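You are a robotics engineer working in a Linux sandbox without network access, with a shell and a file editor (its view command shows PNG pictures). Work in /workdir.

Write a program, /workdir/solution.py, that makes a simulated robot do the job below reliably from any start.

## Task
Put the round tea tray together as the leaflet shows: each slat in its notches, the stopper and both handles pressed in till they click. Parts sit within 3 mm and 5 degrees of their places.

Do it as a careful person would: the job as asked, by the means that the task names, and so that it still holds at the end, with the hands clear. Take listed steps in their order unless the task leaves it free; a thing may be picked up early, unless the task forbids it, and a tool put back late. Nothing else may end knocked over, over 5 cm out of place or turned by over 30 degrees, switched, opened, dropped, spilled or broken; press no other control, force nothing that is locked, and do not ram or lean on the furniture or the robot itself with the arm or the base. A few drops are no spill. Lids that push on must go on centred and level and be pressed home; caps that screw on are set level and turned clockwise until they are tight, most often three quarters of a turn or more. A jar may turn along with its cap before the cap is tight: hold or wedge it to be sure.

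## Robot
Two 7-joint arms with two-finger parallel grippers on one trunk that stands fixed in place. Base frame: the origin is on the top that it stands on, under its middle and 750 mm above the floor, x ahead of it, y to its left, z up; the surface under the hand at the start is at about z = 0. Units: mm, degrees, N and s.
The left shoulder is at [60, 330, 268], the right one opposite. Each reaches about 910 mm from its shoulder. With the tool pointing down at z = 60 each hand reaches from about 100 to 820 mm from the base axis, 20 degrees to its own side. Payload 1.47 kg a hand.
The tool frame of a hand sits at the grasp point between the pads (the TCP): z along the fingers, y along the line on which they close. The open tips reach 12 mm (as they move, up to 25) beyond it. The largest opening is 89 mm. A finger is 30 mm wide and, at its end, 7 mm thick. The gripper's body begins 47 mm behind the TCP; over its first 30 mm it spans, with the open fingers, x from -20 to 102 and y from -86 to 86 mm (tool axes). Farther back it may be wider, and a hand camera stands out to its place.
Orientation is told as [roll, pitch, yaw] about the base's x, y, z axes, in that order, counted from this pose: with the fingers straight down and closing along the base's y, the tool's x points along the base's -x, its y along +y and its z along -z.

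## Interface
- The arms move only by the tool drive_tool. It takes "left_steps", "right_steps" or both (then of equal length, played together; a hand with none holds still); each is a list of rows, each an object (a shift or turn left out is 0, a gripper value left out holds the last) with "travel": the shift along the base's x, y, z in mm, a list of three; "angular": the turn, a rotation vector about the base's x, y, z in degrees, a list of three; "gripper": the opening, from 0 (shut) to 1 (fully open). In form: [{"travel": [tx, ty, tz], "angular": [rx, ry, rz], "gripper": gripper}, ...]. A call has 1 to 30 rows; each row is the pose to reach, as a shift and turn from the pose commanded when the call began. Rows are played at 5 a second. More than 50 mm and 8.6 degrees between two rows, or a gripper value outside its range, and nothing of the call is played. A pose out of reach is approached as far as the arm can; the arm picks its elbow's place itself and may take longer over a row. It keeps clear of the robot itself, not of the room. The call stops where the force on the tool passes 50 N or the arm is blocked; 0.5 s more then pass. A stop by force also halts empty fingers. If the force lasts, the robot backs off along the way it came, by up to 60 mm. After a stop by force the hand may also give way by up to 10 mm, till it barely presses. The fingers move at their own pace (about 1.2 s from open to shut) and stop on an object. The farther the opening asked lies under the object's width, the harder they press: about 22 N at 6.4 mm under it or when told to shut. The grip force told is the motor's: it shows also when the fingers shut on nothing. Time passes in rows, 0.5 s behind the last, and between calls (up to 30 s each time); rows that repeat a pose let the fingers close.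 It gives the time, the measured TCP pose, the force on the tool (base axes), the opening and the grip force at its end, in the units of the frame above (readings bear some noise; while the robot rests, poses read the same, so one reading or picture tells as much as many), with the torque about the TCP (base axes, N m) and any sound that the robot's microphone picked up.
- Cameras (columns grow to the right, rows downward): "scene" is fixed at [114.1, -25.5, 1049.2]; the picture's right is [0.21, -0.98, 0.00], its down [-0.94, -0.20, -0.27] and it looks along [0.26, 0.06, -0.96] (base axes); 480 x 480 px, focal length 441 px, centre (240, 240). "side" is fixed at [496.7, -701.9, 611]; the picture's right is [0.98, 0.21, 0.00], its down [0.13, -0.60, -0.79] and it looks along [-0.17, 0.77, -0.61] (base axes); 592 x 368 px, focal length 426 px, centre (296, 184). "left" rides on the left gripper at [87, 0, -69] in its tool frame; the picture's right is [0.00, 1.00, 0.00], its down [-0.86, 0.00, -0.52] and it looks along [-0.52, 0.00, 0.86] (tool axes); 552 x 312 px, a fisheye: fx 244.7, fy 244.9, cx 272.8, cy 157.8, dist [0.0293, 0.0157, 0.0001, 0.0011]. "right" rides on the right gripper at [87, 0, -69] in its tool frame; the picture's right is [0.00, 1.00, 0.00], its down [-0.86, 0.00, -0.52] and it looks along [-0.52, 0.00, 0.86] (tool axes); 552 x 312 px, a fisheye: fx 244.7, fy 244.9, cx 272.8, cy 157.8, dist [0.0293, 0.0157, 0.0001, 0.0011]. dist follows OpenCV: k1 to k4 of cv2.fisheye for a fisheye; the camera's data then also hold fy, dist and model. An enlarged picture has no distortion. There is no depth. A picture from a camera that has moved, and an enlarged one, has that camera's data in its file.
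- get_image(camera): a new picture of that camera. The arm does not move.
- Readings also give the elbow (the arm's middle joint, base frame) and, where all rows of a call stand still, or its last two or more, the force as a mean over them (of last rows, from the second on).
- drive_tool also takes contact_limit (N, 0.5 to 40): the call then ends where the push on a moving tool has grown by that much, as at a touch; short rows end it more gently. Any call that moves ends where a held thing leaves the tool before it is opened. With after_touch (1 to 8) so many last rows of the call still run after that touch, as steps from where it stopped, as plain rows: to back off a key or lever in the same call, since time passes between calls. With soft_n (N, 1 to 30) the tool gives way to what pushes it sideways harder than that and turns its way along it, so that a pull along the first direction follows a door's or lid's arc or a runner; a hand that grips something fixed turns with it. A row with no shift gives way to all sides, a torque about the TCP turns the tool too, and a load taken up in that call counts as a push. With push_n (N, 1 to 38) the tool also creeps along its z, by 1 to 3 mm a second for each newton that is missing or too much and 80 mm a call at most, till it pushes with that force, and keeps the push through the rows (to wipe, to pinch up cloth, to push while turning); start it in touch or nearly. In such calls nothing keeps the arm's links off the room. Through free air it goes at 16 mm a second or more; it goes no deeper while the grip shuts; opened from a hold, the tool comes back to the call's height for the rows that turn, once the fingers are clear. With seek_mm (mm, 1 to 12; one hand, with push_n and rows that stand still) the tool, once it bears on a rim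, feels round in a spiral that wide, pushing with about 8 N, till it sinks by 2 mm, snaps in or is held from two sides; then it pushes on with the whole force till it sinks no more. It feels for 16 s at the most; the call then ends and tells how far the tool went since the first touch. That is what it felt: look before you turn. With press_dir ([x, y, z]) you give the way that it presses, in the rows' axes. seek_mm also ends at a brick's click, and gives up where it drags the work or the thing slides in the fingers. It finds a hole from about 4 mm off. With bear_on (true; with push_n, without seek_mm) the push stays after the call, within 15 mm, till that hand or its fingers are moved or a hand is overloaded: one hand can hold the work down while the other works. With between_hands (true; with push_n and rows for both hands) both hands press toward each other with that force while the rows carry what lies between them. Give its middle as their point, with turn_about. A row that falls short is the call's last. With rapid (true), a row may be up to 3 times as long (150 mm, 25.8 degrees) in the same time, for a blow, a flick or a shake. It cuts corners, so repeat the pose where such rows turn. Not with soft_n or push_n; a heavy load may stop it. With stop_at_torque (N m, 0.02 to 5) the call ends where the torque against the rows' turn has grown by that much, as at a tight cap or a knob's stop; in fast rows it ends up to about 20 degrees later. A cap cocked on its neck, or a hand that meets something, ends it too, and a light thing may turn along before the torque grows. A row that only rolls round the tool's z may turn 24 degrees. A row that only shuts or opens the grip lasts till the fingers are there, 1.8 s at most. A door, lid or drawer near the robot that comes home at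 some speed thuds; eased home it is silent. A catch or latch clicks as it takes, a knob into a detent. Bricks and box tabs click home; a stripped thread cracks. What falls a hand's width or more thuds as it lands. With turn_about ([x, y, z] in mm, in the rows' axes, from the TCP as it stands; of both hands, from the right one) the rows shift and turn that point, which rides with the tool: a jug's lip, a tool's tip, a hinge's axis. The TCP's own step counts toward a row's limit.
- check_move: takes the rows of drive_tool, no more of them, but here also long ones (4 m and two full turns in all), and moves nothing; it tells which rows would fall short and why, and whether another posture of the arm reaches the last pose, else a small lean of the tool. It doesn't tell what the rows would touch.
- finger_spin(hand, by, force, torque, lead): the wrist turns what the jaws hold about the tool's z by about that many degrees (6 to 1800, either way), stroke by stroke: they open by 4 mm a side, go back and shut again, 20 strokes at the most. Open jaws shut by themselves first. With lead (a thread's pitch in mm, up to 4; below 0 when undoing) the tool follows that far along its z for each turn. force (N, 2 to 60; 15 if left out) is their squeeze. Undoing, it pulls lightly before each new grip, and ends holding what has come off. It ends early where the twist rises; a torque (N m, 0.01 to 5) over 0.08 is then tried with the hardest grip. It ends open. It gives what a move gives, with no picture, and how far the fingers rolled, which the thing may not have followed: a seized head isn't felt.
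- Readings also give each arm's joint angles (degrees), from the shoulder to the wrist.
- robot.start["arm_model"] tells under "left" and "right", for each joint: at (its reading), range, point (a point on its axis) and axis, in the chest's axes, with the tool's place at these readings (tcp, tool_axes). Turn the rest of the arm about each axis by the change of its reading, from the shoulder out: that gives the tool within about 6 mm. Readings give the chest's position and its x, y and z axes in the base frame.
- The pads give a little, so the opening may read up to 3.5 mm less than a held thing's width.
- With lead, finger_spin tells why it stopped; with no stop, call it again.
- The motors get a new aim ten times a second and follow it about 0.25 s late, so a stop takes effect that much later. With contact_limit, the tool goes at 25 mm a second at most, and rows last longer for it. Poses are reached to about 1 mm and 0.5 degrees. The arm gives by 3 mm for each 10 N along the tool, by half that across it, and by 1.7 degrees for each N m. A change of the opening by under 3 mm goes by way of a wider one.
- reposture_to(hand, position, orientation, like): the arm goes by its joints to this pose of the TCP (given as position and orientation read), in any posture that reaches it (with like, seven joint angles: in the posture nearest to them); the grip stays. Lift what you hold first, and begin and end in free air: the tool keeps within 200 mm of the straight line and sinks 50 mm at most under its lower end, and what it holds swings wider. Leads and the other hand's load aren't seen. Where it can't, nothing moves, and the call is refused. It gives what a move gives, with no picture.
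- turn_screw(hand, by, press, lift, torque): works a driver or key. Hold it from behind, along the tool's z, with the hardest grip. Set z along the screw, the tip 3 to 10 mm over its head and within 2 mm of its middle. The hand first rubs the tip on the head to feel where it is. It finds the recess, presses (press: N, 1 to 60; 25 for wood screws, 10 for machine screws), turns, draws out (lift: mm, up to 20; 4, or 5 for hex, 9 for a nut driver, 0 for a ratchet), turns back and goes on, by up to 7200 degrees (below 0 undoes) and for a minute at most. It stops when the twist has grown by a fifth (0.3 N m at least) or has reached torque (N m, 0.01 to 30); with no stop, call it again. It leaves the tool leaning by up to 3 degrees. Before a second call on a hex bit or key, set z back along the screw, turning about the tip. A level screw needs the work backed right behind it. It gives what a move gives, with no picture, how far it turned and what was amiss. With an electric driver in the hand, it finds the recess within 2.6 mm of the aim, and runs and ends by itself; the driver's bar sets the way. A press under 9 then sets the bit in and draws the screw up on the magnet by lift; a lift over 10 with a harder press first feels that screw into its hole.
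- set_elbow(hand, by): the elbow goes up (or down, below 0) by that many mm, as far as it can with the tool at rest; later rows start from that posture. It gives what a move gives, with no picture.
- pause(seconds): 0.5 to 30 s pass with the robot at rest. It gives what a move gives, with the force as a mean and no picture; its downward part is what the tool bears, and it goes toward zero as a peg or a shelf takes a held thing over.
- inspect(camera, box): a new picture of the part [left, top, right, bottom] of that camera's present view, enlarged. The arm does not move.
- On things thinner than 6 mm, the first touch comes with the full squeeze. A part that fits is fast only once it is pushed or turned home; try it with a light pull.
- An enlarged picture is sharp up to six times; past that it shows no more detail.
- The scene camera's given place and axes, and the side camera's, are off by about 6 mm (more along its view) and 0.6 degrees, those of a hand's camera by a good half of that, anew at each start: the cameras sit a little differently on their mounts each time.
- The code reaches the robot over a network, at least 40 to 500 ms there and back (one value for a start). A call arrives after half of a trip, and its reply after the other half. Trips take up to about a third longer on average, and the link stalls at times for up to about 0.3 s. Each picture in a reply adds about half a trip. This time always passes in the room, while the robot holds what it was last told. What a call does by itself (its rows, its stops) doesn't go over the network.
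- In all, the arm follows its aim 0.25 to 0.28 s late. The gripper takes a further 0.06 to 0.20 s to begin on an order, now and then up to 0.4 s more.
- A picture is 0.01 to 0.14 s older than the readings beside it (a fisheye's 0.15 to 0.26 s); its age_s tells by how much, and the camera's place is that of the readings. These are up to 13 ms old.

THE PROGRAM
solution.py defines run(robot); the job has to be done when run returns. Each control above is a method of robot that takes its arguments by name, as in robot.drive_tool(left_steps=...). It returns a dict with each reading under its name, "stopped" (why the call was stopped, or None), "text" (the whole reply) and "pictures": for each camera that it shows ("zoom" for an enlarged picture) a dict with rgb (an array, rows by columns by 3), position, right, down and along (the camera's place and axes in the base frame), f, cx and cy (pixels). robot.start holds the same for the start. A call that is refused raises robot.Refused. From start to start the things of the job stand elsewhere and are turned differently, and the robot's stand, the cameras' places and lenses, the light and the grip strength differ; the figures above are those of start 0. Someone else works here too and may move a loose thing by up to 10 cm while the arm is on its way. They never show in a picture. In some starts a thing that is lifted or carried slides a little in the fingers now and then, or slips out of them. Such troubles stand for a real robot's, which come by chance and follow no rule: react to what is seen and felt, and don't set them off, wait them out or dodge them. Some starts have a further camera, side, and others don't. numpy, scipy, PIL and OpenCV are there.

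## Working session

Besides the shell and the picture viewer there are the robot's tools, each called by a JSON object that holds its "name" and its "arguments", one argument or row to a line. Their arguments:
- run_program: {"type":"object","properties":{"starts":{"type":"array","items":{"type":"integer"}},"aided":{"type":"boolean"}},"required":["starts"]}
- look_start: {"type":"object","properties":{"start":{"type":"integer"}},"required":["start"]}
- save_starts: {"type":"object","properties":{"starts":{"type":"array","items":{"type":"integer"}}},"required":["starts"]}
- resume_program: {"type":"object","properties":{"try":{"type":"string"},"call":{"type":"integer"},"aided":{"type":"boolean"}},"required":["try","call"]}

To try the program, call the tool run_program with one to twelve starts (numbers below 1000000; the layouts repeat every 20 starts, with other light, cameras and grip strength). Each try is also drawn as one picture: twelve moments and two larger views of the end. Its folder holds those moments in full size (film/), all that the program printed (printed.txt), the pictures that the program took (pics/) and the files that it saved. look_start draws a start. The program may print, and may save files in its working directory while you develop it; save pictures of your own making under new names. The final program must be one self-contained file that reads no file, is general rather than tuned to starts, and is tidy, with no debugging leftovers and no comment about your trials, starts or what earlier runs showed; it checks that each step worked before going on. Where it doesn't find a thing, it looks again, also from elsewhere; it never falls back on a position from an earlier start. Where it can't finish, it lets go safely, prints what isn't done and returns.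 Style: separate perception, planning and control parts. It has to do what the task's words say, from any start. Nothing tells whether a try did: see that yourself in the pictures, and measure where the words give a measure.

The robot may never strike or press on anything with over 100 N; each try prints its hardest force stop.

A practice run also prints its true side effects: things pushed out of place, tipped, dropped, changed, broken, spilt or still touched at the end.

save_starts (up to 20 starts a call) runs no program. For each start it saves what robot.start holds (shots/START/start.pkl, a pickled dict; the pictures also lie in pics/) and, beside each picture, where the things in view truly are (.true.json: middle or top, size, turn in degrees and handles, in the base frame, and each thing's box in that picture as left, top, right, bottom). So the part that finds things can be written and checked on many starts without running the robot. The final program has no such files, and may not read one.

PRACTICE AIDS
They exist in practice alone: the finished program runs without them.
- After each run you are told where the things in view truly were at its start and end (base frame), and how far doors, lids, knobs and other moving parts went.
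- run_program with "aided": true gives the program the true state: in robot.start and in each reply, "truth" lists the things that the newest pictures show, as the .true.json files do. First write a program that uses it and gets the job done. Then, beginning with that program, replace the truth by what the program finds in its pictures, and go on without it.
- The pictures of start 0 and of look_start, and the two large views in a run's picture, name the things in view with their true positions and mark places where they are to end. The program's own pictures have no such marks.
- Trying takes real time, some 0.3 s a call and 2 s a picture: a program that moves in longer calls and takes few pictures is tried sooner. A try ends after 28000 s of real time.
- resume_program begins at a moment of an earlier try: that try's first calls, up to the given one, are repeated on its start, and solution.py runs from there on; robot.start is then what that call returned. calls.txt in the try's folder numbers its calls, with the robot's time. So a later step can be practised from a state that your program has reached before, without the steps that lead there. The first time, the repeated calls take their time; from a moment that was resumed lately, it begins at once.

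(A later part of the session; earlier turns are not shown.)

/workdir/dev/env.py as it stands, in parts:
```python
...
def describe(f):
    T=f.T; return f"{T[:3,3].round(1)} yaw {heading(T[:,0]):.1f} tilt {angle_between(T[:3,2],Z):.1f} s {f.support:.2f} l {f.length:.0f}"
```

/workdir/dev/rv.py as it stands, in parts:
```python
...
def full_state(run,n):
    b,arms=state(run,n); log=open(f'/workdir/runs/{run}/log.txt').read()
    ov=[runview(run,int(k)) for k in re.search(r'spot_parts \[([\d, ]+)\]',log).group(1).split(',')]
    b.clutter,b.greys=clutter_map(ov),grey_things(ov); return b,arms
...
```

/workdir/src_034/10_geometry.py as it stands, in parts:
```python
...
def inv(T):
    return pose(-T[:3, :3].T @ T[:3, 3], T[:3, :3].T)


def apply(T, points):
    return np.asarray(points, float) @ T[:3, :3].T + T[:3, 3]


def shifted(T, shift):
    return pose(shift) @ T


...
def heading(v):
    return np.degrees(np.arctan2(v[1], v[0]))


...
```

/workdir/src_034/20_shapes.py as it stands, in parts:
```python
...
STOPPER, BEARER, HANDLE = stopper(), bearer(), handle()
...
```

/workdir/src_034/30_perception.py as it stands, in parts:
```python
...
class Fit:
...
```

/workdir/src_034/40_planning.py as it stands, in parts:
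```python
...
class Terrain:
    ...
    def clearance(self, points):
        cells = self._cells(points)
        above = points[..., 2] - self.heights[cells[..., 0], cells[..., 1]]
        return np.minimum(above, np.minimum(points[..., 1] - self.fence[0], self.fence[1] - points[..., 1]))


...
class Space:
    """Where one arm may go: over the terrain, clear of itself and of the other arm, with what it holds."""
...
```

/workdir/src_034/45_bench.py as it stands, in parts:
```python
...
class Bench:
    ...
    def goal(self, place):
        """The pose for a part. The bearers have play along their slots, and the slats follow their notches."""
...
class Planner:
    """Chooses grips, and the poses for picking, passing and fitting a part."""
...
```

```bash
cd /workdir && sed -n 1,120p src/20_shapes.py; cd dev; cat > t7.py <<'E'
from rv import *
b,arms=full_state('034_start723',281)
print(describe(Fit(b.tub,HANDLE)))
for p,T in b.fitted.items(): print(p.shape.name,T[:3,3].round(1),round(heading(T[:,0]),1))
for f in b.loose: print('loose',describe(f))
place=b.places[len(b.fitted)]
print(place.shape.name,place.T[:3,3], b.goal(place)[:3,3])
for tubx in (0,-1.3):
  b.tub=shifted(b.tub,tubx*X)
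  P=Planner(b)
  for g in place.shape.grips:
    if not g.fits: continue
    held=inv(g.T); close=Space(None,P.ground,g.width+2)
    out=[]
    for S in place.shape.symmetries:
        T=b.goal(place)@S@inv(held); pts=apply(T,close.skin); c=P.ground.clearance(pts); k=c.argmin()
        out.append((round(T[2,2],2),round(c[k],1),(pts[k]-b.tub[:3,3]).round(1)))
    print(g.width,g.cost,g.T[:3,3].round(),out)
E
python t7.py
```

```text
# ======================================================================
# Shapes: the gripper, the tub and the parts, with the ways to hold them
# ======================================================================

FULL_OPENING = 89.0
HALF_FINGER = 15.5
CAMERA_MOUNT = pose((86.7, 0, -69.2), frame_from(x=Y, z=(-0.5177, 0, 0.8556)))


def tip_reach(opening):
    """How far the finger tips stand beyond the TCP."""
    return np.sqrt(55.0 ** 2 - (opening / 2 - 9) ** 2) - 30.2


def gripper_boxes(opening):
    """The gripper in its tool frame; the first four boxes are the fingers."""
    y, tip, x = opening / 2, tip_reach(opening), HALF_FINGER
    fingers = [(-x, x, s * y, s * (y + 7), tip - 40, tip) for s in (1, -1)]
    fingers += [(-9, 9, s * (y + 7), s * (y + 13.5), tip - 40, tip - 10.5) for s in (1, -1)]
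    linkage = [(-x, x, s * max(y - 8, 0), s * (y + 19), tip - 56, tip - 38) for s in (1, -1)]
    linkage += [(-x, x, -52 - 0.38 * opening, 52 + 0.38 * opening, -85, tip - 54)]
    body = [(-22, 30, -52, 52, -80, -46), (-38, 38, -52, 52, -175, -78), (-57, -33, -16, 16, -119, -80),
            (70, 110, -14, 14, -98, -62), (30, 85, -14, 14, -125, -80), (-38, 38, -38, 38, -250, -175)]
    return Boxes(fingers + linkage + body)


@lru_cache(maxsize=64)
def gripper_skin(opening):
    """Points on the gripper, dense on the fingers."""
    limits = gripper_boxes(opening).limits
    return np.vstack([Boxes(limits[:4]).surface(4), Boxes(limits[4:7]).surface(12), Boxes(limits[7:]).surface(22)])


def tint(red=0.0, yellow=0.0, light=0.0):
    """Weights on log R, G, B that measure red over green, green over blue, and brightness."""
    return np.array([red, yellow - red, -yellow], np.float32) + np.float32(light / 3)


LIGHT = tint(light=1)
# A finish is the tint by which it stands out, and the range of its red against its yellow.
PALE, DARK = (tint(0.3, 0.8, 0.18), (-9, 0.055)), (tint(1, -0.2, 0.06), (0.035, 0.6))
BRASS, RED = (tint(0, 0.7, 0.12), (-9, 0.07)), (tint(0.6, -0.2, 0), (0.45, 9))


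def block(x0, x1, y0, y1, z0, z1):
    return np.array(list(itertools.product((x0, x1), (y0, y1), (z0, z1))), float)


def turned(*profile, x=0.0):
    """Corners of an upright round piece with the given (radius, height) rings."""
    return np.vstack([ring(radius, z, 24, (x, 0)) for radius, z in profile])


@dataclass(eq=False)
class Grip:
    T: np.ndarray       # the tool in the part's frame
    width: float
    cost: float
    fits: bool          # the part can be fitted in this grip


def grips(point, approach, closing, width, cost=0.0, fits=False, leans=(0, 15, -15, 30, -30)):
    """Grips whose finger tips reach down to point, both ways round and leaning about the closing line."""
    found = []
    for sign, lean in itertools.product((1, -1), leans):
        upright = frame_from(y=sign * np.asarray(closing), z=approach)
        R = upright @ rot(lean * Y)
        low_corner = -np.sign(lean) * HALF_FINGER * R[:, 0]
        aside = low_corner @ upright[:, 0] * (1 - 0.8 * min(abs(lean) / 30, 1))
        tips = np.asarray(point, float) - low_corner + aside * upright[:, 0]
        found.append(Grip(pose(tips - tip_reach(width) * R[:, 2], R), width, cost + (lean / 20) ** 2, fits))
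    return found


class Shape:
    """A part as convex pieces about its middle: x along it, z up when it is fitted."""

    def __init__(self, name, finish, pieces, symmetries, holds):
        self.name, self.kind, self.pieces, self.symmetries = name, name.split()[-1], pieces, symmetries
        self.tint, self.shade = finish
        self.long = self.kind in ("slat", "bearer")
        self.corners = np.vstack(pieces)
        self.size = np.ptp(self.corners, axis=0)
        self.grips = sorted(holds, key=lambda grip: grip.cost)
        self.skin = np.vstack([self._skin(piece) for piece in pieces])
        self.outline = self.skin[np.unique(np.floor(self.skin / 5), axis=0, return_index=True)[1]]

    @staticmethod
    def _skin(piece):
        lines = [np.linspace(a, b, int((b - a) / 1.2) + 2) for a, b in zip(piece.min(0), piece.max(0))]
        grid = np.stack(np.meshgrid(*lines), -1).reshape(-1, 3)
        faces = ConvexHull(piece).equations
        outside = (grid @ faces[:, :3].T + faces[:, 3]).max(1)
        return grid[(outside < 0.1) & (outside > -1.2)]

    def resembles(self, other):
        return other is self or (self.long and other.long)

    def coloured_like(self, other):
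        return min(self.shade[1], other.shade[1]) - max(self.shade[0], other.shade[0]) > 0.1

    def lying_at(self, position, turn):
        """The ways in which the part may rest at a place; turn is the heading of a long part."""
        ways = {"slat": [(turn, 0), (turn, 90)],
                "bearer": [(turn, roll) for roll in (0, 90, -90, 180)],
                "handle": [(yaw, roll) for yaw in range(0, 360, 30) for roll in (0, 90, 180) if roll == 90 or yaw < 180],
                "stopper": [(0, 0), (0, 180)] + [(yaw, roll) for yaw in range(0, 360, 45) for roll in (40, 100)]}
        on_end = [rot(yaw * Z) @ rot(90 * Y) for yaw in range(0, 360, 30) if self.kind == "handle"]
        return [pose(position, R) for R in [rot(yaw * Z) @ rot(roll * X) for yaw, roll in ways[self.kind]] + on_end]

    def error(self, A, B):
        """Distance and angle between two poses of the part, allowing for its symmetry."""
        if self.kind == "stopper":
            return gap(A, B)[0], angle_between(A[:3, 2], B[:3, 2])
        return min((gap(A @ S, B) for S in self.symmetries), key=lambda pair: pair[1])


HALF_TURN = [pose(), spin(180 * Z)]
NOTCH_PITCH = 23.0

[252.2  -0.2   0.3] yaw -0.4 tilt 0.0 s 0.00 l 0
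stopper [ 0.  0. 15.] -0.0
bearer [-0.7 25.9 20.8] 0.1
bearer [ -0.8 -25.9  22.4] 0.1
longest dark slat [-0.6 -0.9 35.2] 90.1
long pale slat [21.7  1.7 38.2] 90.7
long pale slat [-22.2   0.6  35.4] 90.0
short dark slat [47.4  1.8 35.3] 89.7
short dark slat [-46.2   0.5  33.5] 90.0
loose [416.6 190.7  16.3] yaw 31.9 tilt 3.8 s 0.90 l 0
loose [403.  296.9  15.2] yaw 178.8 tilt 3.4 s 0.84 l 0
loose [ 318.2 -272.7   27.5] yaw 2.8 tilt 1.6 s 0.75 l 0
loose [ 297.7 -240.7   24.2] yaw 1.5 tilt 1.1 s 0.66 l 0
short pale slat [69.  0. 35.] [321.15  -0.61  35.26]
13 0.0 [ 0.  0. 23.] [(np.float64(-1.0), np.float64(1.4), array([48. , -9.4, 44. ])), (np.float64(-1.0), np.float64(1.4), array([48. , -9.4, 44. ])), (np.float64(1.0), np.float64(-281.4), array([  49.9,  -38.3, -238.3])), (np.float64(1.0), np.float64(-281.4), array([  49.9,  -38.3, -238.3]))]
13 0.0 [ 0.  0. 23.] [(np.float64(-1.0), np.float64(1.4), array([48. , -9.4, 44. ])), (np.float64(-1.0), np.float64(1.4), array([48. , -9.4, 44. ])), (np.float64(1.0), np.float64(-281.4), array([  49.9,  -38.3, -238.3])), (np.float64(1.0), np.float64(-281.4), array([  49.9,  -38.3, -238.3]))]
13 0.0 [  0.   0. -23.] [(np.float64(1.0), np.float64(-281.4), array([  49.9,  -38.3, -238.3])), (np.float64(1.0), np.float64(-281.4), array([  49.9,  -38.3, -238.3])), (np.float64(-1.0), np.float64(1.4), array([48. , -9.4, 44. ])), (np.float64(-1.0), np.float64(1.4), array([48. , -9.4, 44. ]))]
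13 0.0 [  0.   0. -23.] [(np.float64(1.0), np.float64(-281.4), array([  49.9,  -38.3, -238.3])), (np.float64(1.0), np.float64(-281.4), array([  49.9,  -38.3, -238.3])), (np.float64(-1.0), np.float64(1.4), array([48. , -9.4, 44. ])), (np.float64(-1.0), np.float64(1.4), array([48. , -9.4, 44. ]))]
13 0.5625 [ 0.  0. 26.] [(np.float64(-0.97), np.float64(3.1), array([51.3,  5. , 45.3])), (np.float64(-0.97), np.float64(2.9), array([48. , -5.8, 45.3])), (np.float64(0.97), np.float64(-284.7), array([  88.1,   28. , -242.7])), (np.float64(0.97), np.float64(-285.7), array([  49.9,  -28.7, -242.7]))]
13 0.5625 [-0.  0. 26.] [(np.float64(-0.97), np.float64(2.9), array([48. , -5.8, 45.3])), (np.float64(-0.97), np.float64(3.1), array([51.3,  5. , 45.3])), (np.float64(0.97), np.float64(-285.7), array([  49.9,  -28.7, -242.7])), (np.float64(0.97), np.float64(-284.7), array([  88.1,   28. , -242.7]))]
13 0.5625 [-0.  0. 26.] [(np.float64(-0.97), np.float64(2.9), array([48. , -5.8, 45.3])), (np.float64(-0.97), np.float64(3.1), array([51.3,  5. , 45.3])), (np.float64(0.97), np.float64(-285.7), array([  49.9,  -28.7, -242.7])), (np.float64(0.97), np.float64(-284.7), array([  88.1,   28. , -242.7]))]
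13 0.5625 [ 0.  0. 26.] [(np.float64(-0.97), np.float64(3.1), array([51.3,  5. , 45.3])), (np.float64(-0.97), np.float64(2.9), array([48. , -5.8, 45.3])), (np.float64(0.97), np.float64(-284.7), array([  88.1,   28. , -242.7])), (np.float64(0.97), np.float64(-285.7), array([  49.9,  -28.7, -242.7]))]
13 0.5625 [ -0.   0. -26.] [(np.float64(0.97), np.float64(-285.7), array([  49.9,  -28.7, -242.7])), (np.float64(0.97), np.float64(-284.7), array([  88.1,   28. , -242.7])), (np.float64(-0.97), np.float64(2.9), array([48. , -5.8, 45.3])), (np.float64(-0.97), np.float64(3.1), array([51.3,  5. , 45.3]))]
13 0.5625 [  0.   0. -26.] [(np.float64(0.97), np.float64(-284.7), array([  88.1,   28. , -242.7])), (np.float64(0.97), np.float64(-285.7), array([  49.9,  -28.7, -242.7])), (np.float64(-0.97), np.float64(3.1), array([51.3,  5. , 45.3])), (np.float64(-0.97), np.float64(2.9), array([48. , -5.8, 45.3]))]
13 0.5625 [  0.   0. -26.] [(np.float64(0.97), np.float64(-284.7), array([  88.1,   28. , -242.7])), (np.float64(0.97), np.float64(-285.7), array([  49.9,  -28.7, -242.7])), (np.float64(-0.97), np.float64(3.1), array([51.3,  5. , 45.3])), (np.float64(-0.97), np.float64(2.9), array([48. , -5.8, 45.3]))]
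13 0.5625 [ -0.   0. -26.] [(np.float64(0.97), np.float64(-285.7), array([  49.9,  -28.7, -242.7])), (np.float64(0.97), np.float64(-284.7), array([  88.1,   28. , -242.7])), (np.float64(-0.97), np.float64(2.9), array([48. , -5.8, 45.3])), (np.float64(-0.97), np.float64(3.1), array([51.3,  5. , 45.3]))]
13 0.5625 [15.  0. 23.] [(np.float64(-1.0), np.float64(-8.5), array([83.6, 30. , 33.5])), (np.float64(-1.0), np.float64(-8.5), array([ 83.4, -31. ,  33.5])), (np.float64(1.0), np.float64(-280.2), array([  87.9,  -23.4, -238.2])), (np.float64(1.0), np.float64(-281.8), array([  49.8,  -53.3, -238.3]))]
13 0.5625 [15.  0. 23.] [(np.float64(-1.0), np.float64(-8.5), array([83.6, 30. , 33.5])), (np.float64(-1.0), np.float64(-8.5), array([ 83.4, -31. ,  33.5])), (np.float64(1.0), np.float64(-280.2), array([  87.9,  -23.4, -238.2])), (np.float64(1.0), np.float64(-281.8), array([  49.8,  -53.3, -238.3]))]
13 0.5625 [ 15.   0. -23.] [(np.float64(1.0), np.float64(-280.2), array([  87.9,  -23.4, -238.2])), (np.float64(1.0), np.float64(-281.8), array([  49.8,  -53.3, -238.3])), (np.float64(-1.0), np.float64(-8.5), array([83.6, 30. , 33.5])), (np.float64(-1.0), np.float64(-8.5), array([ 83.4, -31. ,  33.5]))]
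13 0.5625 [ 15.   0. -23.] [(np.float64(1.0), np.float64(-280.2), array([  87.9,  -23.4, -238.2])), (np.float64(1.0), np.float64(-281.8), array([  49.8,  -53.3, -238.3])), (np.float64(-1.0), np.float64(-8.5), array([83.6, 30. , 33.5])), (np.float64(-1.0), np.float64(-8.5), array([ 83.4, -31. ,  33.5]))]
13 0.5625 [-15.   0.  23.] [(np.float64(-1.0), np.float64(-8.5), array([ 83.4, -31. ,  33.5])), (np.float64(-1.0), np.float64(-8.5), array([83.6, 30. , 33.5])), (np.float64(1.0), np.float64(-281.8), array([  49.8,  -53.3, -238.3])), (np.float64(1.0), np.float64(-280.2), array([  87.9,  -23.4, -238.2]))]
13 0.5625 [-15.   0.  23.] [(np.float64(-1.0), np.float64(-8.5), array([ 83.4, -31. ,  33.5])), (np.float64(-1.0), np.float64(-8.5), array([83.6, 30. , 33.5])), (np.float64(1.0), np.float64(-281.8), array([  49.8,  -53.3, -238.3])), (np.float64(1.0), np.float64(-280.2), array([  87.9,  -23.4, -238.2]))]
13 0.5625 [-15.   0. -23.] [(np.float64(1.0), np.float64(-281.8), array([  49.8,  -53.3, -238.3])), (np.float64(1.0), np.float64(-280.2), array([  87.9,  -23.4, -238.2])), (np.float64(-1.0), np.float64(-8.5), array([ 83.4, -31. ,  33.5])), (np.float64(-1.0), np.float64(-8.5), array([83.6, 30. , 33.5]))]
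13 0.5625 [-15.   0. -23.] [(np.float64(1.0), np.float64(-281.8), array([  49.8,  -53.3, -238.3])), (np.float64(1.0), np.float64(-280.2), array([  87.9,  -23.4, -238.2])), (np.float64(-1.0), np.float64(-8.5), array([ 83.4, -31. ,  33.5])), (np.float64(-1.0), np.float64(-8.5), array([83.6, 30. , 33.5]))]
13 1.125 [15.  0. 26.] [(np.float64(-0.97), np.float64(1.6), array([54.6, 23.6, 33.5])), (np.float64(-0.97), np.float64(-1.1), array([ 76.4, -24.5,  33.5])), (np.float64(0.97), np.float64(-284.0), array([  50.2,   43.2, -242.7])), (np.float64(0.97), np.float64(-286.0), array([  49.8,  -43.7, -242.7]))]
13 1.125 [15.  0. 26.] [(np.float64(-0.97), np.float64(-2.5), array([83.6, 28. , 39.5])), (np.float64(-0.97), np.float64(-2.5), array([ 83.4, -29. ,  39.5])), (np.float64(0.97), np.float64(-285.4), array([  50. ,  -13.7, -242.7])), (np.float64(0.97), np.float64(-284.7), array([  88.1,   13. , -242.7]))]
13 1.125 [15.  0. 26.] [(np.float64(-0.97), np.float64(-2.5), array([83.6, 28. , 39.5])), (np.float64(-0.97), np.float64(-2.5), array([ 83.4, -29. ,  39.5])), (np.float64(0.97), np.float64(-285.4), array([  50. ,  -13.7, -242.7])), (np.float64(0.97), np.float64(-284.7), array([  88.1,   13. , -242.7]))]
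13 1.125 [15.  0. 26.] [(np.float64(-0.97), np.float64(1.6), array([54.6, 23.6, 33.5])), (np.float64(-0.97), np.float64(-1.1), array([ 76.4, -24.5,  33.5])), (np.float64(0.97), np.float64(-284.0), array([  50.2,   43.2, -242.7])), (np.float64(0.97), np.float64(-286.0), array([  49.8,  -43.7, -242.7]))]
13 1.125 [ 15.   0. -26.] [(np.float64(0.97), np.float64(-285.4), array([  50. ,  -13.7, -242.7])), (np.float64(0.97), np.float64(-284.7), array([  88.1,   13. , -242.7])), (np.float64(-0.97), np.float64(-2.5), array([83.6, 28. , 39.5])), (np.float64(-0.97), np.float64(-2.5), array([ 83.4, -29. ,  39.5]))]
13 1.125 [ 15.   0. -26.] [(np.float64(0.97), np.float64(-284.0), array([  50.2,   43.2, -242.7])), (np.float64(0.97), np.float64(-286.0), array([  49.8,  -43.7, -242.7])), (np.float64(-0.97), np.float64(1.6), array([54.6, 23.6, 33.5])), (np.float64(-0.97), np.float64(-1.1), array([ 76.4, -24.5,  33.5]))]
13 1.125 [ 15.   0. -26.] [(np.float64(0.97), np.float64(-284.0), array([  50.2,   43.2, -242.7])), (np.float64(0.97), np.float64(-286.0), array([  49.8,  -43.7, -242.7])), (np.float64(-0.97), np.float64(1.6), array([54.6, 23.6, 33.5])), (np.float64(-0.97), np.float64(-1.1), array([ 76.4, -24.5,  33.5]))]
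13 1.125 [ 15.   0. -26.] [(np.float64(0.97), np.float64(-285.4), array([  50. ,  -13.7, -242.7])), (np.float64(0.97), np.float64(-284.7), array([  88.1,   13. , -242.7])), (np.float64(-0.97), np.float64(-2.5), array([83.6, 28. , 39.5])), (np.float64(-0.97), np.float64(-2.5), array([ 83.4, -29. ,  39.5]))]
13 1.125 [-15.   0.  26.] [(np.float64(-0.97), np.float64(-2.5), array([ 83.4, -29. ,  39.5])), (np.float64(-0.97), np.float64(-2.5), array([83.6, 28. , 39.5])), (np.float64(0.97), np.float64(-284.7), array([  88.1,   13. , -242.7])), (np.float64(0.97), np.float64(-285.4), array([  50. ,  -13.7, -242.7]))]
< truncated lines 164-286 >
...array([  49.7,  -79. , -228.2])), (np.float64(0.87), np.float64(-270.2), array([  50.4,   78.5, -228.1])), (np.float64(-0.87), np.float64(-7.4), array([54.5, 11.9, 33.5])), (np.float64(-0.87), np.float64(-8.0), array([ 54.4, -12.7,  33.5]))]
13 2.8125 [-13.   0.  28.] [(np.float64(-0.87), np.float64(-8.0), array([ 54.4, -12.7,  33.5])), (np.float64(-0.87), np.float64(-7.4), array([54.5, 11.9, 33.5])), (np.float64(0.87), np.float64(-270.2), array([  50.4,   78.5, -228.1])), (np.float64(0.87), np.float64(-270.2), array([  49.7,  -79. , -228.2]))]
13 2.8125 [-17.   0.  28.] [(np.float64(-0.87), np.float64(-8.1), array([ 54.4, -18.1,  33.5])), (np.float64(-0.87), np.float64(-7.3), array([54.6, 17.3, 33.5])), (np.float64(0.87), np.float64(-270.2), array([  30.6, -108.9, -228.2])), (np.float64(0.87), np.float64(-270.2), array([  31.5,  108.5, -228.1]))]
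13 2.8125 [-17.   0.  28.] [(np.float64(-0.87), np.float64(-8.1), array([ 54.4, -18.1,  33.5])), (np.float64(-0.87), np.float64(-7.3), array([54.6, 17.3, 33.5])), (np.float64(0.87), np.float64(-270.2), array([  30.6, -108.9, -228.2])), (np.float64(0.87), np.float64(-270.2), array([  31.5,  108.5, -228.1]))]
13 2.8125 [-13.   0.  28.] [(np.float64(-0.87), np.float64(-8.0), array([ 54.4, -12.7,  33.5])), (np.float64(-0.87), np.float64(-7.4), array([54.5, 11.9, 33.5])), (np.float64(0.87), np.float64(-270.2), array([  50.4,   78.5, -228.1])), (np.float64(0.87), np.float64(-270.2), array([  49.7,  -79. , -228.2]))]
13 2.8125 [-17.   0. -28.] [(np.float64(0.87), np.float64(-270.2), array([  30.6, -108.9, -228.2])), (np.float64(0.87), np.float64(-270.2), array([  31.5,  108.5, -228.1])), (np.float64(-0.87), np.float64(-8.1), array([ 54.4, -18.1,  33.5])), (np.float64(-0.87), np.float64(-7.3), array([54.6, 17.3, 33.5]))]
13 2.8125 [-13.   0. -28.] [(np.float64(0.87), np.float64(-270.2), array([  50.4,   78.5, -228.1])), (np.float64(0.87), np.float64(-270.2), array([  49.7,  -79. , -228.2])), (np.float64(-0.87), np.float64(-8.0), array([ 54.4, -12.7,  33.5])), (np.float64(-0.87), np.float64(-7.4), array([54.5, 11.9, 33.5]))]
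13 2.8125 [-13.   0. -28.] [(np.float64(0.87), np.float64(-270.2), array([  50.4,   78.5, -228.1])), (np.float64(0.87), np.float64(-270.2), array([  49.7,  -79. , -228.2])), (np.float64(-0.87), np.float64(-8.0), array([ 54.4, -12.7,  33.5])), (np.float64(-0.87), np.float64(-7.4), array([54.5, 11.9, 33.5]))]
13 2.8125 [-17.   0. -28.] [(np.float64(0.87), np.float64(-270.2), array([  30.6, -108.9, -228.2])), (np.float64(0.87), np.float64(-270.2), array([  31.5,  108.5, -228.1])), (np.float64(-0.87), np.float64(-8.1), array([ 54.4, -18.1,  33.5])), (np.float64(-0.87), np.float64(-7.3), array([54.6, 17.3, 33.5]))]
13 3.0625 [35.  0. 23.] [(np.float64(-1.0), np.float64(-8.5), array([76.7, 46.1, 33.5])), (np.float64(-1.0), np.float64(-8.5), array([ 83.3, -43.3,  33.5])), (np.float64(1.0), np.float64(-280.6), array([  50. ,   -3.3, -238.2])), (np.float64(1.0), np.float64(-281.8), array([  49.8,  -54.3, -238.3]))]
13 3.0625 [35.  0. 23.] [(np.float64(-1.0), np.float64(-8.5), array([76.7, 46.1, 33.5])), (np.float64(-1.0), np.float64(-8.5), array([ 83.3, -43.3,  33.5])), (np.float64(1.0), np.float64(-280.6), array([  50. ,   -3.3, -238.2])), (np.float64(1.0), np.float64(-281.8), array([  49.8,  -54.3, -238.3]))]
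13 3.0625 [ 35.   0. -23.] [(np.float64(1.0), np.float64(-280.6), array([  50. ,   -3.3, -238.2])), (np.float64(1.0), np.float64(-281.8), array([  49.8,  -54.3, -238.3])), (np.float64(-1.0), np.float64(-8.5), array([76.7, 46.1, 33.5])), (np.float64(-1.0), np.float64(-8.5), array([ 83.3, -43.3,  33.5]))]
13 3.0625 [ 35.   0. -23.] [(np.float64(1.0), np.float64(-280.6), array([  50. ,   -3.3, -238.2])), (np.float64(1.0), np.float64(-281.8), array([  49.8,  -54.3, -238.3])), (np.float64(-1.0), np.float64(-8.5), array([76.7, 46.1, 33.5])), (np.float64(-1.0), np.float64(-8.5), array([ 83.3, -43.3,  33.5]))]
13 3.0625 [-35.   0.  23.] [(np.float64(-1.0), np.float64(-8.5), array([ 83.3, -43.3,  33.5])), (np.float64(-1.0), np.float64(-8.5), array([76.7, 46.1, 33.5])), (np.float64(1.0), np.float64(-281.8), array([  49.8,  -54.3, -238.3])), (np.float64(1.0), np.float64(-280.6), array([  50. ,   -3.3, -238.2]))]
13 3.0625 [-35.   0.  23.] [(np.float64(-1.0), np.float64(-8.5), array([ 83.3, -43.3,  33.5])), (np.float64(-1.0), np.float64(-8.5), array([76.7, 46.1, 33.5])), (np.float64(1.0), np.float64(-281.8), array([  49.8,  -54.3, -238.3])), (np.float64(1.0), np.float64(-280.6), array([  50. ,   -3.3, -238.2]))]
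13 3.0625 [-35.   0. -23.] [(np.float64(1.0), np.float64(-281.8), array([  49.8,  -54.3, -238.3])), (np.float64(1.0), np.float64(-280.6), array([  50. ,   -3.3, -238.2])), (np.float64(-1.0), np.float64(-8.5), array([ 83.3, -43.3,  33.5])), (np.float64(-1.0), np.float64(-8.5), array([76.7, 46.1, 33.5]))]
13 3.0625 [-35.   0. -23.] [(np.float64(1.0), np.float64(-281.8), array([  49.8,  -54.3, -238.3])), (np.float64(1.0), np.float64(-280.6), array([  50. ,   -3.3, -238.2])), (np.float64(-1.0), np.float64(-8.5), array([ 83.3, -43.3,  33.5])), (np.float64(-1.0), np.float64(-8.5), array([76.7, 46.1, 33.5]))]
13 3.625 [35.  0. 26.] [(np.float64(-0.97), np.float64(-8.5), array([76.7, 43.5, 33.5])), (np.float64(-0.97), np.float64(-8.5), array([ 76.3, -44.5,  33.5])), (np.float64(0.97), np.float64(-284.7), array([  69.3,   63.1, -242.7])), (np.float64(0.97), np.float64(-284.7), array([  68.8,  -63.8, -242.7]))]
13 3.625 [35.  0. 26.] [(np.float64(-0.97), np.float64(-7.5), array([83.6, 29.2, 34.5])), (np.float64(-0.97), np.float64(-7.5), array([ 83.4, -30.3,  34.5])), (np.float64(0.97), np.float64(-284.9), array([  50.1,    6.3, -242.7])), (np.float64(0.97), np.float64(-285.2), array([  50. ,   -6.8, -242.7]))]
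13 3.625 [35.  0. 26.] [(np.float64(-0.97), np.float64(-7.5), array([83.6, 29.2, 34.5])), (np.float64(-0.97), np.float64(-7.5), array([ 83.4, -30.3,  34.5])), (np.float64(0.97), np.float64(-284.9), array([  50.1,    6.3, -242.7])), (np.float64(0.97), np.float64(-285.2), array([  50. ,   -6.8, -242.7]))]
13 3.625 [35.  0. 26.] [(np.float64(-0.97), np.float64(-8.5), array([76.7, 43.5, 33.5])), (np.float64(-0.97), np.float64(-8.5), array([ 76.3, -44.5,  33.5])), (np.float64(0.97), np.float64(-284.7), array([  69.3,   63.1, -242.7])), (np.float64(0.97), np.float64(-284.7), array([  68.8,  -63.8, -242.7]))]
13 3.625 [ 35.   0. -26.] [(np.float64(0.97), np.float64(-284.9), array([  50.1,    6.3, -242.7])), (np.float64(0.97), np.float64(-285.2), array([  50. ,   -6.8, -242.7])), (np.float64(-0.97), np.float64(-7.5), array([83.6, 29.2, 34.5])), (np.float64(-0.97), np.float64(-7.5), array([ 83.4, -30.3,  34.5]))]
13 3.625 [ 35.   0. -26.] [(np.float64(0.97), np.float64(-284.7), array([  69.3,   63.1, -242.7])), (np.float64(0.97), np.float64(-284.7), array([  68.8,  -63.8, -242.7])), (np.float64(-0.97), np.float64(-8.5), array([76.7, 43.5, 33.5])), (np.float64(-0.97), np.float64(-8.5), array([ 76.3, -44.5,  33.5]))]
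13 3.625 [ 35.   0. -26.] [(np.float64(0.97), np.float64(-284.7), array([  69.3,   63.1, -242.7])), (np.float64(0.97), np.float64(-284.7), array([  68.8,  -63.8, -242.7])), (np.float64(-0.97), np.float64(-8.5), array([76.7, 43.5, 33.5])), (np.float64(-0.97), np.float64(-8.5), array([ 76.3, -44.5,  33.5]))]
13 3.625 [ 35.   0. -26.] [(np.float64(0.97), np.float64(-284.9), array([  50.1,    6.3, -242.7])), (np.float64(0.97), np.float64(-285.2), array([  50. ,   -6.8, -242.7])), (np.float64(-0.97), np.float64(-7.5), array([83.6, 29.2, 34.5])), (np.float64(-0.97), np.float64(-7.5), array([ 83.4, -30.3,  34.5]))]
13 3.625 [-35.   0.  26.] [(np.float64(-0.97), np.float64(-7.5), array([ 83.4, -30.3,  34.5])), (np.float64(-0.97), np.float64(-7.5), array([83.6, 29.2, 34.5])), (np.float64(0.97), np.float64(-285.2), array([  50. ,   -6.8, -242.7])), (np.float64(0.97), np.float64(-284.9), array([  50.1,    6.3, -242.7]))]
13 3.625 [-35.   0.  26.] [(np.float64(-0.97), np.float64(-8.5), array([ 76.3, -44.5,  33.5])), (np.float64(-0.97), np.float64(-8.5), array([76.7, 43.5, 33.5])), (np.float64(0.97), np.float64(-284.7), array([  68.8,  -63.8, -242.7])), (np.float64(0.97), np.float64(-284.7), array([  69.3,   63.1, -242.7]))]
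13 3.625 [-35.   0.  26.] [(np.float64(-0.97), np.float64(-8.5), array([ 76.3, -44.5,  33.5])), (np.float64(-0.97), np.float64(-8.5), array([76.7, 43.5, 33.5])), (np.float64(0.97), np.float64(-284.7), array([  68.8,  -63.8, -242.7])), (np.float64(0.97), np.float64(-284.7), array([  69.3,   63.1, -242.7]))]
13 3.625 [-35.   0.  26.] [(np.float64(-0.97), np.float64(-7.5), array([ 83.4, -30.3,  34.5])), (np.float64(-0.97), np.float64(-7.5), array([83.6, 29.2, 34.5])), (np.float64(0.97), np.float64(-285.2), array([  50. ,   -6.8, -242.7])), (np.float64(0.97), np.float64(-284.9), array([  50.1,    6.3, -242.7]))]
13 3.625 [-35.   0. -26.] [(np.float64(0.97), np.float64(-284.7), array([  68.8,  -63.8, -242.7])), (np.float64(0.97), np.float64(-284.7), array([  69.3,   63.1, -242.7])), (np.float64(-0.97), np.float64(-8.5), array([ 76.3, -44.5,  33.5])), (np.float64(-0.97), np.float64(-8.5), array([76.7, 43.5, 33.5]))]
13 3.625 [-35.   0. -26.] [(np.float64(0.97), np.float64(-285.2), array([  50. ,   -6.8, -242.7])), (np.float64(0.97), np.float64(-284.9), array([  50.1,    6.3, -242.7])), (np.float64(-0.97), np.float64(-7.5), array([ 83.4, -30.3,  34.5])), (np.float64(-0.97), np.float64(-7.5), array([83.6, 29.2, 34.5]))]
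13 3.625 [-35.   0. -26.] [(np.float64(0.97), np.float64(-285.2), array([  50. ,   -6.8, -242.7])), (np.float64(0.97), np.float64(-284.9), array([  50.1,    6.3, -242.7])), (np.float64(-0.97), np.float64(-7.5), array([ 83.4, -30.3,  34.5])), (np.float64(-0.97), np.float64(-7.5), array([83.6, 29.2, 34.5]))]
13 3.625 [-35.   0. -26.] [(np.float64(0.97), np.float64(-284.7), array([  68.8,  -63.8, -242.7])), (np.float64(0.97), np.float64(-284.7), array([  69.3,   63.1, -242.7])), (np.float64(-0.97), np.float64(-8.5), array([ 76.3, -44.5,  33.5])), (np.float64(-0.97), np.float64(-8.5), array([76.7, 43.5, 33.5]))]
13 5.3125 [37.  0. 28.] [(np.float64(-0.87), np.float64(-8.5), array([80.2, 37.2, 33.5])), (np.float64(-0.87), np.float64(-8.5), array([ 79.8, -38.2,  33.5])), (np.float64(0.87), np.float64(-237.7), array([  31.5,  109.8, -195.7])), (np.float64(0.87), np.float64(-237.7), array([  30.5, -110.2, -195.8]))]
13 5.3125 [33.  0. 28.] [(np.float64(-0.87), np.float64(-8.5), array([83.6, 31.8, 33.5])), (np.float64(-0.87), np.float64(-8.5), array([ 83.4, -32.9,  33.5])), (np.float64(0.87), np.float64(-271.9), array([  49.8,  -59. , -228.2])), (np.float64(0.87), np.float64(-270.2), array([  69.3,   58.4, -228.2]))]
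13 5.3125 [33.  0. 28.] [(np.float64(-0.87), np.float64(-8.5), array([83.6, 31.8, 33.5])), (np.float64(-0.87), np.float64(-8.5), array([ 83.4, -32.9,  33.5])), (np.float64(0.87), np.float64(-271.9), array([  49.8,  -59. , -228.2])), (np.float64(0.87), np.float64(-270.2), array([  69.3,   58.4, -228.2]))]
13 5.3125 [37.  0. 28.] [(np.float64(-0.87), np.float64(-8.5), array([80.2, 37.2, 33.5])), (np.float64(-0.87), np.float64(-8.5), array([ 79.8, -38.2,  33.5])), (np.float64(0.87), np.float64(-237.7), array([  31.5,  109.8, -195.7])), (np.float64(0.87), np.float64(-237.7), array([  30.5, -110.2, -195.8]))]
13 5.3125 [ 33.   0. -28.] [(np.float64(0.87), np.float64(-271.9), array([  49.8,  -59. , -228.2])), (np.float64(0.87), np.float64(-270.2), array([  69.3,   58.4, -228.2])), (np.float64(-0.87), np.float64(-8.5), array([83.6, 31.8, 33.5])), (np.float64(-0.87), np.float64(-8.5), array([ 83.4, -32.9,  33.5]))]
13 5.3125 [ 37.   0. -28.] [(np.float64(0.87), np.float64(-237.7), array([  31.5,  109.8, -195.7])), (np.float64(0.87), np.float64(-237.7), array([  30.5, -110.2, -195.8])), (np.float64(-0.87), np.float64(-8.5), array([80.2, 37.2, 33.5])), (np.float64(-0.87), np.float64(-8.5), array([ 79.8, -38.2,  33.5]))]
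13 5.3125 [ 37.   0. -28.] [(np.float64(0.87), np.float64(-237.7), array([  31.5,  109.8, -195.7])), (np.float64(0.87), np.float64(-237.7), array([  30.5, -110.2, -195.8])), (np.float64(-0.87), np.float64(-8.5), array([80.2, 37.2, 33.5])), (np.float64(-0.87), np.float64(-8.5), array([ 79.8, -38.2,  33.5]))]
13 5.3125 [ 33.   0. -28.] [(np.float64(0.87), np.float64(-271.9), array([  49.8,  -59. , -228.2])), (np.float64(0.87), np.float64(-270.2), array([  69.3,   58.4, -228.2])), (np.float64(-0.87), np.float64(-8.5), array([83.6, 31.8, 33.5])), (np.float64(-0.87), np.float64(-8.5), array([ 83.4, -32.9,  33.5]))]
13 5.3125 [-33.   0.  28.] [(np.float64(-0.87), np.float64(-8.5), array([ 83.4, -32.9,  33.5])), (np.float64(-0.87), np.float64(-8.5), array([83.6, 31.8, 33.5])), (np.float64(0.87), np.float64(-270.2), array([  69.3,   58.4, -228.2])), (np.float64(0.87), np.float64(-271.9), array([  49.8,  -59. , -228.2]))]
13 5.3125 [-37.   0.  28.] [(np.float64(-0.87), np.float64(-8.5), array([ 79.8, -38.2,  33.5])), (np.float64(-0.87), np.float64(-8.5), array([80.2, 37.2, 33.5])), (np.float64(0.87), np.float64(-237.7), array([  30.5, -110.2, -195.8])), (np.float64(0.87), np.float64(-237.7), array([  31.5,  109.8, -195.7]))]
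13 5.3125 [-37.   0.  28.] [(np.float64(-0.87), np.float64(-8.5), array([ 79.8, -38.2,  33.5])), (np.float64(-0.87), np.float64(-8.5), array([80.2, 37.2, 33.5])), (np.float64(0.87), np.float64(-237.7), array([  30.5, -110.2, -195.8])), (np.float64(0.87), np.float64(-237.7), array([  31.5,  109.8, -195.7]))]
13 5.3125 [-33.   0.  28.] [(np.float64(-0.87), np.float64(-8.5), array([ 83.4, -32.9,  33.5])), (np.float64(-0.87), np.float64(-8.5), array([83.6, 31.8, 33.5])), (np.float64(0.87), np.float64(-270.2), array([  69.3,   58.4, -228.2])), (np.float64(0.87), np.float64(-271.9), array([  49.8,  -59. , -228.2]))]
13 5.3125 [-37.   0. -28.] [(np.float64(0.87), np.float64(-237.7), array([  30.5, -110.2, -195.8])), (np.float64(0.87), np.float64(-237.7), array([  31.5,  109.8, -195.7])), (np.float64(-0.87), np.float64(-8.5), array([ 79.8, -38.2,  33.5])), (np.float64(-0.87), np.float64(-8.5), array([80.2, 37.2, 33.5]))]
13 5.3125 [-33.   0. -28.] [(np.float64(0.87), np.float64(-270.2), array([  69.3,   58.4, -228.2])), (np.float64(0.87), np.float64(-271.9), array([  49.8,  -59. , -228.2])), (np.float64(-0.87), np.float64(-8.5), array([ 83.4, -32.9,  33.5])), (np.float64(-0.87), np.float64(-8.5), array([83.6, 31.8, 33.5]))]
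13 5.3125 [-33.   0. -28.] [(np.float64(0.87), np.float64(-270.2), array([  69.3,   58.4, -228.2])), (np.float64(0.87), np.float64(-271.9), array([  49.8,  -59. , -228.2])), (np.float64(-0.87), np.float64(-8.5), array([ 83.4, -32.9,  33.5])), (np.float64(-0.87), np.float64(-8.5), array([83.6, 31.8, 33.5]))]
13 5.3125 [-37.   0. -28.] [(np.float64(0.87), np.float64(-237.7), array([  30.5, -110.2, -195.8])), (np.float64(0.87), np.float64(-237.7), array([  31.5,  109.8, -195.7])), (np.float64(-0.87), np.float64(-8.5), array([ 79.8, -38.2,  33.5])), (np.float64(-0.87), np.float64(-8.5), array([80.2, 37.2, 33.5]))]
```

```bash
cd /workdir && sed -n 120,227p src/20_shapes.py
```

```text
def slat(name, finish, length):
    profile = (5.8, -7), (6.5, -6.3), (6.5, 6.3), (5.8, 7)
    pieces = [np.vstack([turned(*profile, x=s * (length / 2 - 6.5)) for s in (1, -1)])]
    holds = []
    for x, s in itertools.product((0, 15, -15, 35, -35, 50, -50, 63, -63), (1, -1)):
        if abs(x) < length / 2 - 5:
            holds += grips((x, 0, -1.5 * s), -s * Z, Y, 13, (x / 20) ** 2, fits=True)
            holds += grips((x, -2 * s, 0), -s * Y, Z, 14, abs(abs(x) - 40) / 8)
    return Shape(name, finish, pieces, HALF_TURN + [spin(180 * X), spin(180 * Y)], holds)


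def bearer():
    pieces = [block(-79, 79, -4, 4, -12, 6)]
    for middle in NOTCH_PITCH * np.arange(-3.5, 4):
        a, b = np.clip([middle - 4.6, middle + 4.6], -79, 79)
        top = np.where(np.abs([a, b]) < 79, [a + 1.5, b - 1.5], [a, b])
        pieces.append(np.vstack([block(a, b, -4, 4, 5, 10.5), block(*top, -4, 4, 11, 12)]))
    holds = []
    for x in (0, 15, -15, 28, -28):
        holds += grips((x, 0, -2), -Z, Y, 8, (x / 20) ** 2, fits=True)
    for x, s in itertools.product((23, -23, 46, -46, 68, -68), (1, -1)):
        holds += grips((x, -2 * s, 0), -s * Y, Z, 24, abs(abs(x) - 46) / 15, leans=(0, 10, -10))
        holds += grips((x, 0, 2 * s), s * Z, Y, 8, abs(abs(x) - 46) / 15)
    return Shape("bearer", PALE, pieces, HALF_TURN, holds)


def handle():
    def section(s, angle):
        out = np.array([s * np.cos(np.radians(angle)), 0, np.sin(np.radians(angle))])
        return np.array([s * 11, 0, 7.5]) + 10 * out + ring(4, 0, 16)[:, :2] @ np.array([out, Y])

    pieces = [np.vstack([section(1, 90), section(-1, 90)])]
    for s in (1, -1):
        pieces += [np.vstack([section(s, a), section(s, a + 22.5)]) for a in np.arange(0, 90, 22.5)]
        pieces += [turned((r, z0), (r, z1), x=21 * s) for r, z0, z1 in ((4, -12, 7.5), (5.5, -14.5, -11.5), (3, -21.5, -14))]
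    holds = []
    for s in (1, -1):
        holds += grips((8 * s, 0, 0), -Z, Y, 8, fits=True, leans=(0, 15, -15, 30, -30, 40, -40))
        holds += grips((5 * s, 0, 0), -Z, Y, 8, 0.3, fits=True, leans=(0, 15, -15))
        holds += grips((17 * s, 0, 0), -Z, Y, 8, 2.5, fits=True, leans=(0, 15, -15, 30, -30, 36, -36))
        holds += grips((24 * s, 0, 0), -Z, Y, 8, 4)
        holds += grips((0, -4 * s, 5), -s * Y, X, 50, leans=(0, 20, -20))
        holds += grips((0, -4 * s, 8), -s * Y, X, 50, 0.5, leans=(0, 10, -10))
        holds += grips((0, -4.5 * s, -14), -s * Y, X, 53, 2, leans=(0, 10, -10))
        holds += grips((0, -3.8 * s, 17.5), -s * Y, Z, 8, 3, leans=(22, -22, 30, -30, 40, -40))
        holds += grips((26 * s, 0, -4), Z, Y, 11, 3) + grips((13 * s, 0, -17), -s * X, Y, 11, 3)
        holds += grips((11 * s, 0, 15), -s * X, Y, 8, 4)
    holds += grips((0, 0, -6), -Z, X, 50, 5, fits=True)
    return Shape("handle", BRASS, pieces, HALF_TURN, holds)


def stopper():
    pieces = [turned((3.8, -11), (4.6, -10.2), (4.6, -4)), turned((9.5, -5), (9.5, -2)), turned((7, -3), (7, 9.5), (5.8, 11))]
    turns = [spin(angle * Z) for angle in range(0, 360, 30)]
    holds = grips((0, 0, -0.5), -Z, Y, 14, fits=True, leans=(0, 15, 22, 30, 37, 44))
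    holds += grips((0, 0, 3.5), -Z, Y, 14, 1, fits=True, leans=(0, 20))
    holds += grips((0, 0, -1), Z, Y, 19, leans=(0, 20)) + grips((9, 0, -1), Z, Y, 19, 1.5, leans=(0,))
    holds += grips((0, 0, -6), Z, Y, 9, 1, leans=(0,))
    for grip, swing in itertools.product(grips((-5, 0, -15), -X, Y, 19, leans=(0,)), (0, 9, 16)):
        holds.append(Grip(swung(grip.T, -3.5 * Z, swing * Y), 19, swing / 20, False))
    holds += grips((-5.5, 0, -3.5), -X, Y, 19, 1, leans=(25, -25, 35, -35, 45, -45))
    holds = [Grip(S @ grip.T, grip.width, grip.cost, grip.fits) for grip in holds for S in turns]
    return Shape("stopper", RED, pieces, turns, holds)


STOPPER, BEARER, HANDLE = stopper(), bearer(), handle()
SLATS = [slat("longest dark slat", DARK, 168), slat("long pale slat", PALE, 161),
         slat("short dark slat", DARK, 138), slat("short pale slat", PALE, 84)]

# The tub's frame: x along the bearers, y from ear to ear, z up from the table.
TUB_RADIUS, TUB_HEIGHT, TUB_FLOOR = 95.0, 42.0, 10.0
BEARER_Y, HOLE_X, HOLE_Y = 26.3, 21.0, 106.1
BOARD_HEIGHT, CLOTH_HEIGHT = 7.5, 17.0


@dataclass(eq=False)
class Place:
    """Where a part belongs in the tub's frame; it enters its seat depth mm above that."""
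    shape: Shape
    T: np.ndarray
    depth: float
    clicks: bool = False


def leaflet():
    """The places in the order in which they are filled."""
    places = [Place(STOPPER, pose((0, 0, TUB_FLOOR + 5)), 6, clicks=True)]
    places += [Place(BEARER, pose((0, s * BEARER_Y, TUB_FLOOR + 12)), 12) for s in (1, -1)]
    for notch in (0, 1, -1, 2, -2, 3, -3):
        places.append(Place(SLATS[abs(notch)], pose((notch * NOTCH_PITCH, 0, TUB_FLOOR + 25), rot(90 * Z)), 6))
    return places + [Place(HANDLE, pose((0, s * HOLE_Y, TUB_HEIGHT + 13.3)), 8, clicks=True) for s in (1, -1)]


def tub_boxes():
    """The tub's outer form, with its ears."""
    body = [(-x, x, -y, y, 0, TUB_HEIGHT) for x, y, _ in ring(TUB_RADIUS + 1, 0, 60)[1:15]]
    return Boxes(body + [(-32, 32, -115, 115, TUB_HEIGHT - 10, TUB_HEIGHT)])


@lru_cache(maxsize=1)
def tub_skin():
    """Points over the tub's floor, rim and ears."""
    x, y = np.mgrid[-96:96:0.7, -116:116:0.7].reshape(2, -1)
    radius = np.hypot(x, y)
    inside = (radius < TUB_RADIUS) | ((np.abs(x) < 32) & (np.abs(y) < 115.2))
    return np.column_stack([x, y, np.where(radius > 88, TUB_HEIGHT, TUB_FLOOR)])[inside]
```

```bash
cd /workdir && cat dev/ed.py; grep -n "SETBACK" runs/034_start725/log.txt | cut -c1-150 | head -20;  grep -n "SETBACK" runs/034_start727/log.txt | cut -c1-150 | head -24
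```

```text
def sub(fn,a,b,n=1):
    s=open(fn).read(); assert s.count(a)>=1,(fn,a); assert n==0 or s.count(a)==n,(fn,a,s.count(a)); open(fn,'w').write(s.replace(a,b))
def between(fn,a,b,new):
    s=open(fn).read(); assert s.count(a)==1,(fn,a,s.count(a)); i=s.index(a); j=s.index(b,i+1) if b else len(s); open(fn,'w').write(s[:i]+new+s[j:])
H,G,S,P,L,B,C,J=['/workdir/src/'+x+'.py' for x in('00_head','10_geometry','20_shapes','30_perception','40_planning','45_bench','50_control','60_job')]
548:   SETBACK find_part Lost it was not found
620:   SETBACK grasp Setback it has moved
621:   SETBACK pick Setback it has moved
622:   SETBACK fetch Setback it has moved
641:   SETBACK grasp Setback it has moved
642:   SETBACK pick Setback it has moved
643:   SETBACK fetch Setback it has moved
973:   SETBACK pass_over Misheld it cannot be fitted from this grip
974:   SETBACK line_up Misheld it cannot be fitted from this grip
301:   SETBACK line_up Dropped it slipped out of the fingers
520:   SETBACK find_part Lost it was not found
592:   SETBACK grasp Setback it has moved
593:   SETBACK pick Setback it has moved
594:   SETBACK fetch Setback it has moved
613:   SETBACK grasp Setback it has moved
614:   SETBACK pick Setback it has moved
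615:   SETBACK fetch Setback it has moved
634:   SETBACK grasp Setback it has moved
635:   SETBACK pick Setback it has moved
636:   SETBACK fetch Setback it has moved
659:   SETBACK grasp Setback the fingers did not close on it as they should
660:   SETBACK pick Setback the fingers did not close on it as they should
661:   SETBACK fetch Setback the fingers did not close on it as they should
683:   SETBACK grasp Setback it has moved
684:   SETBACK pick Setback it has moved
685:   SETBACK fetch Setback it has moved
710:   SETBACK grasp Dropped it slipped out of the fingers
711:   SETBACK pick Dropped it slipped out of the fingers
712:   SETBACK fetch Dropped it slipped out of the fingers
```

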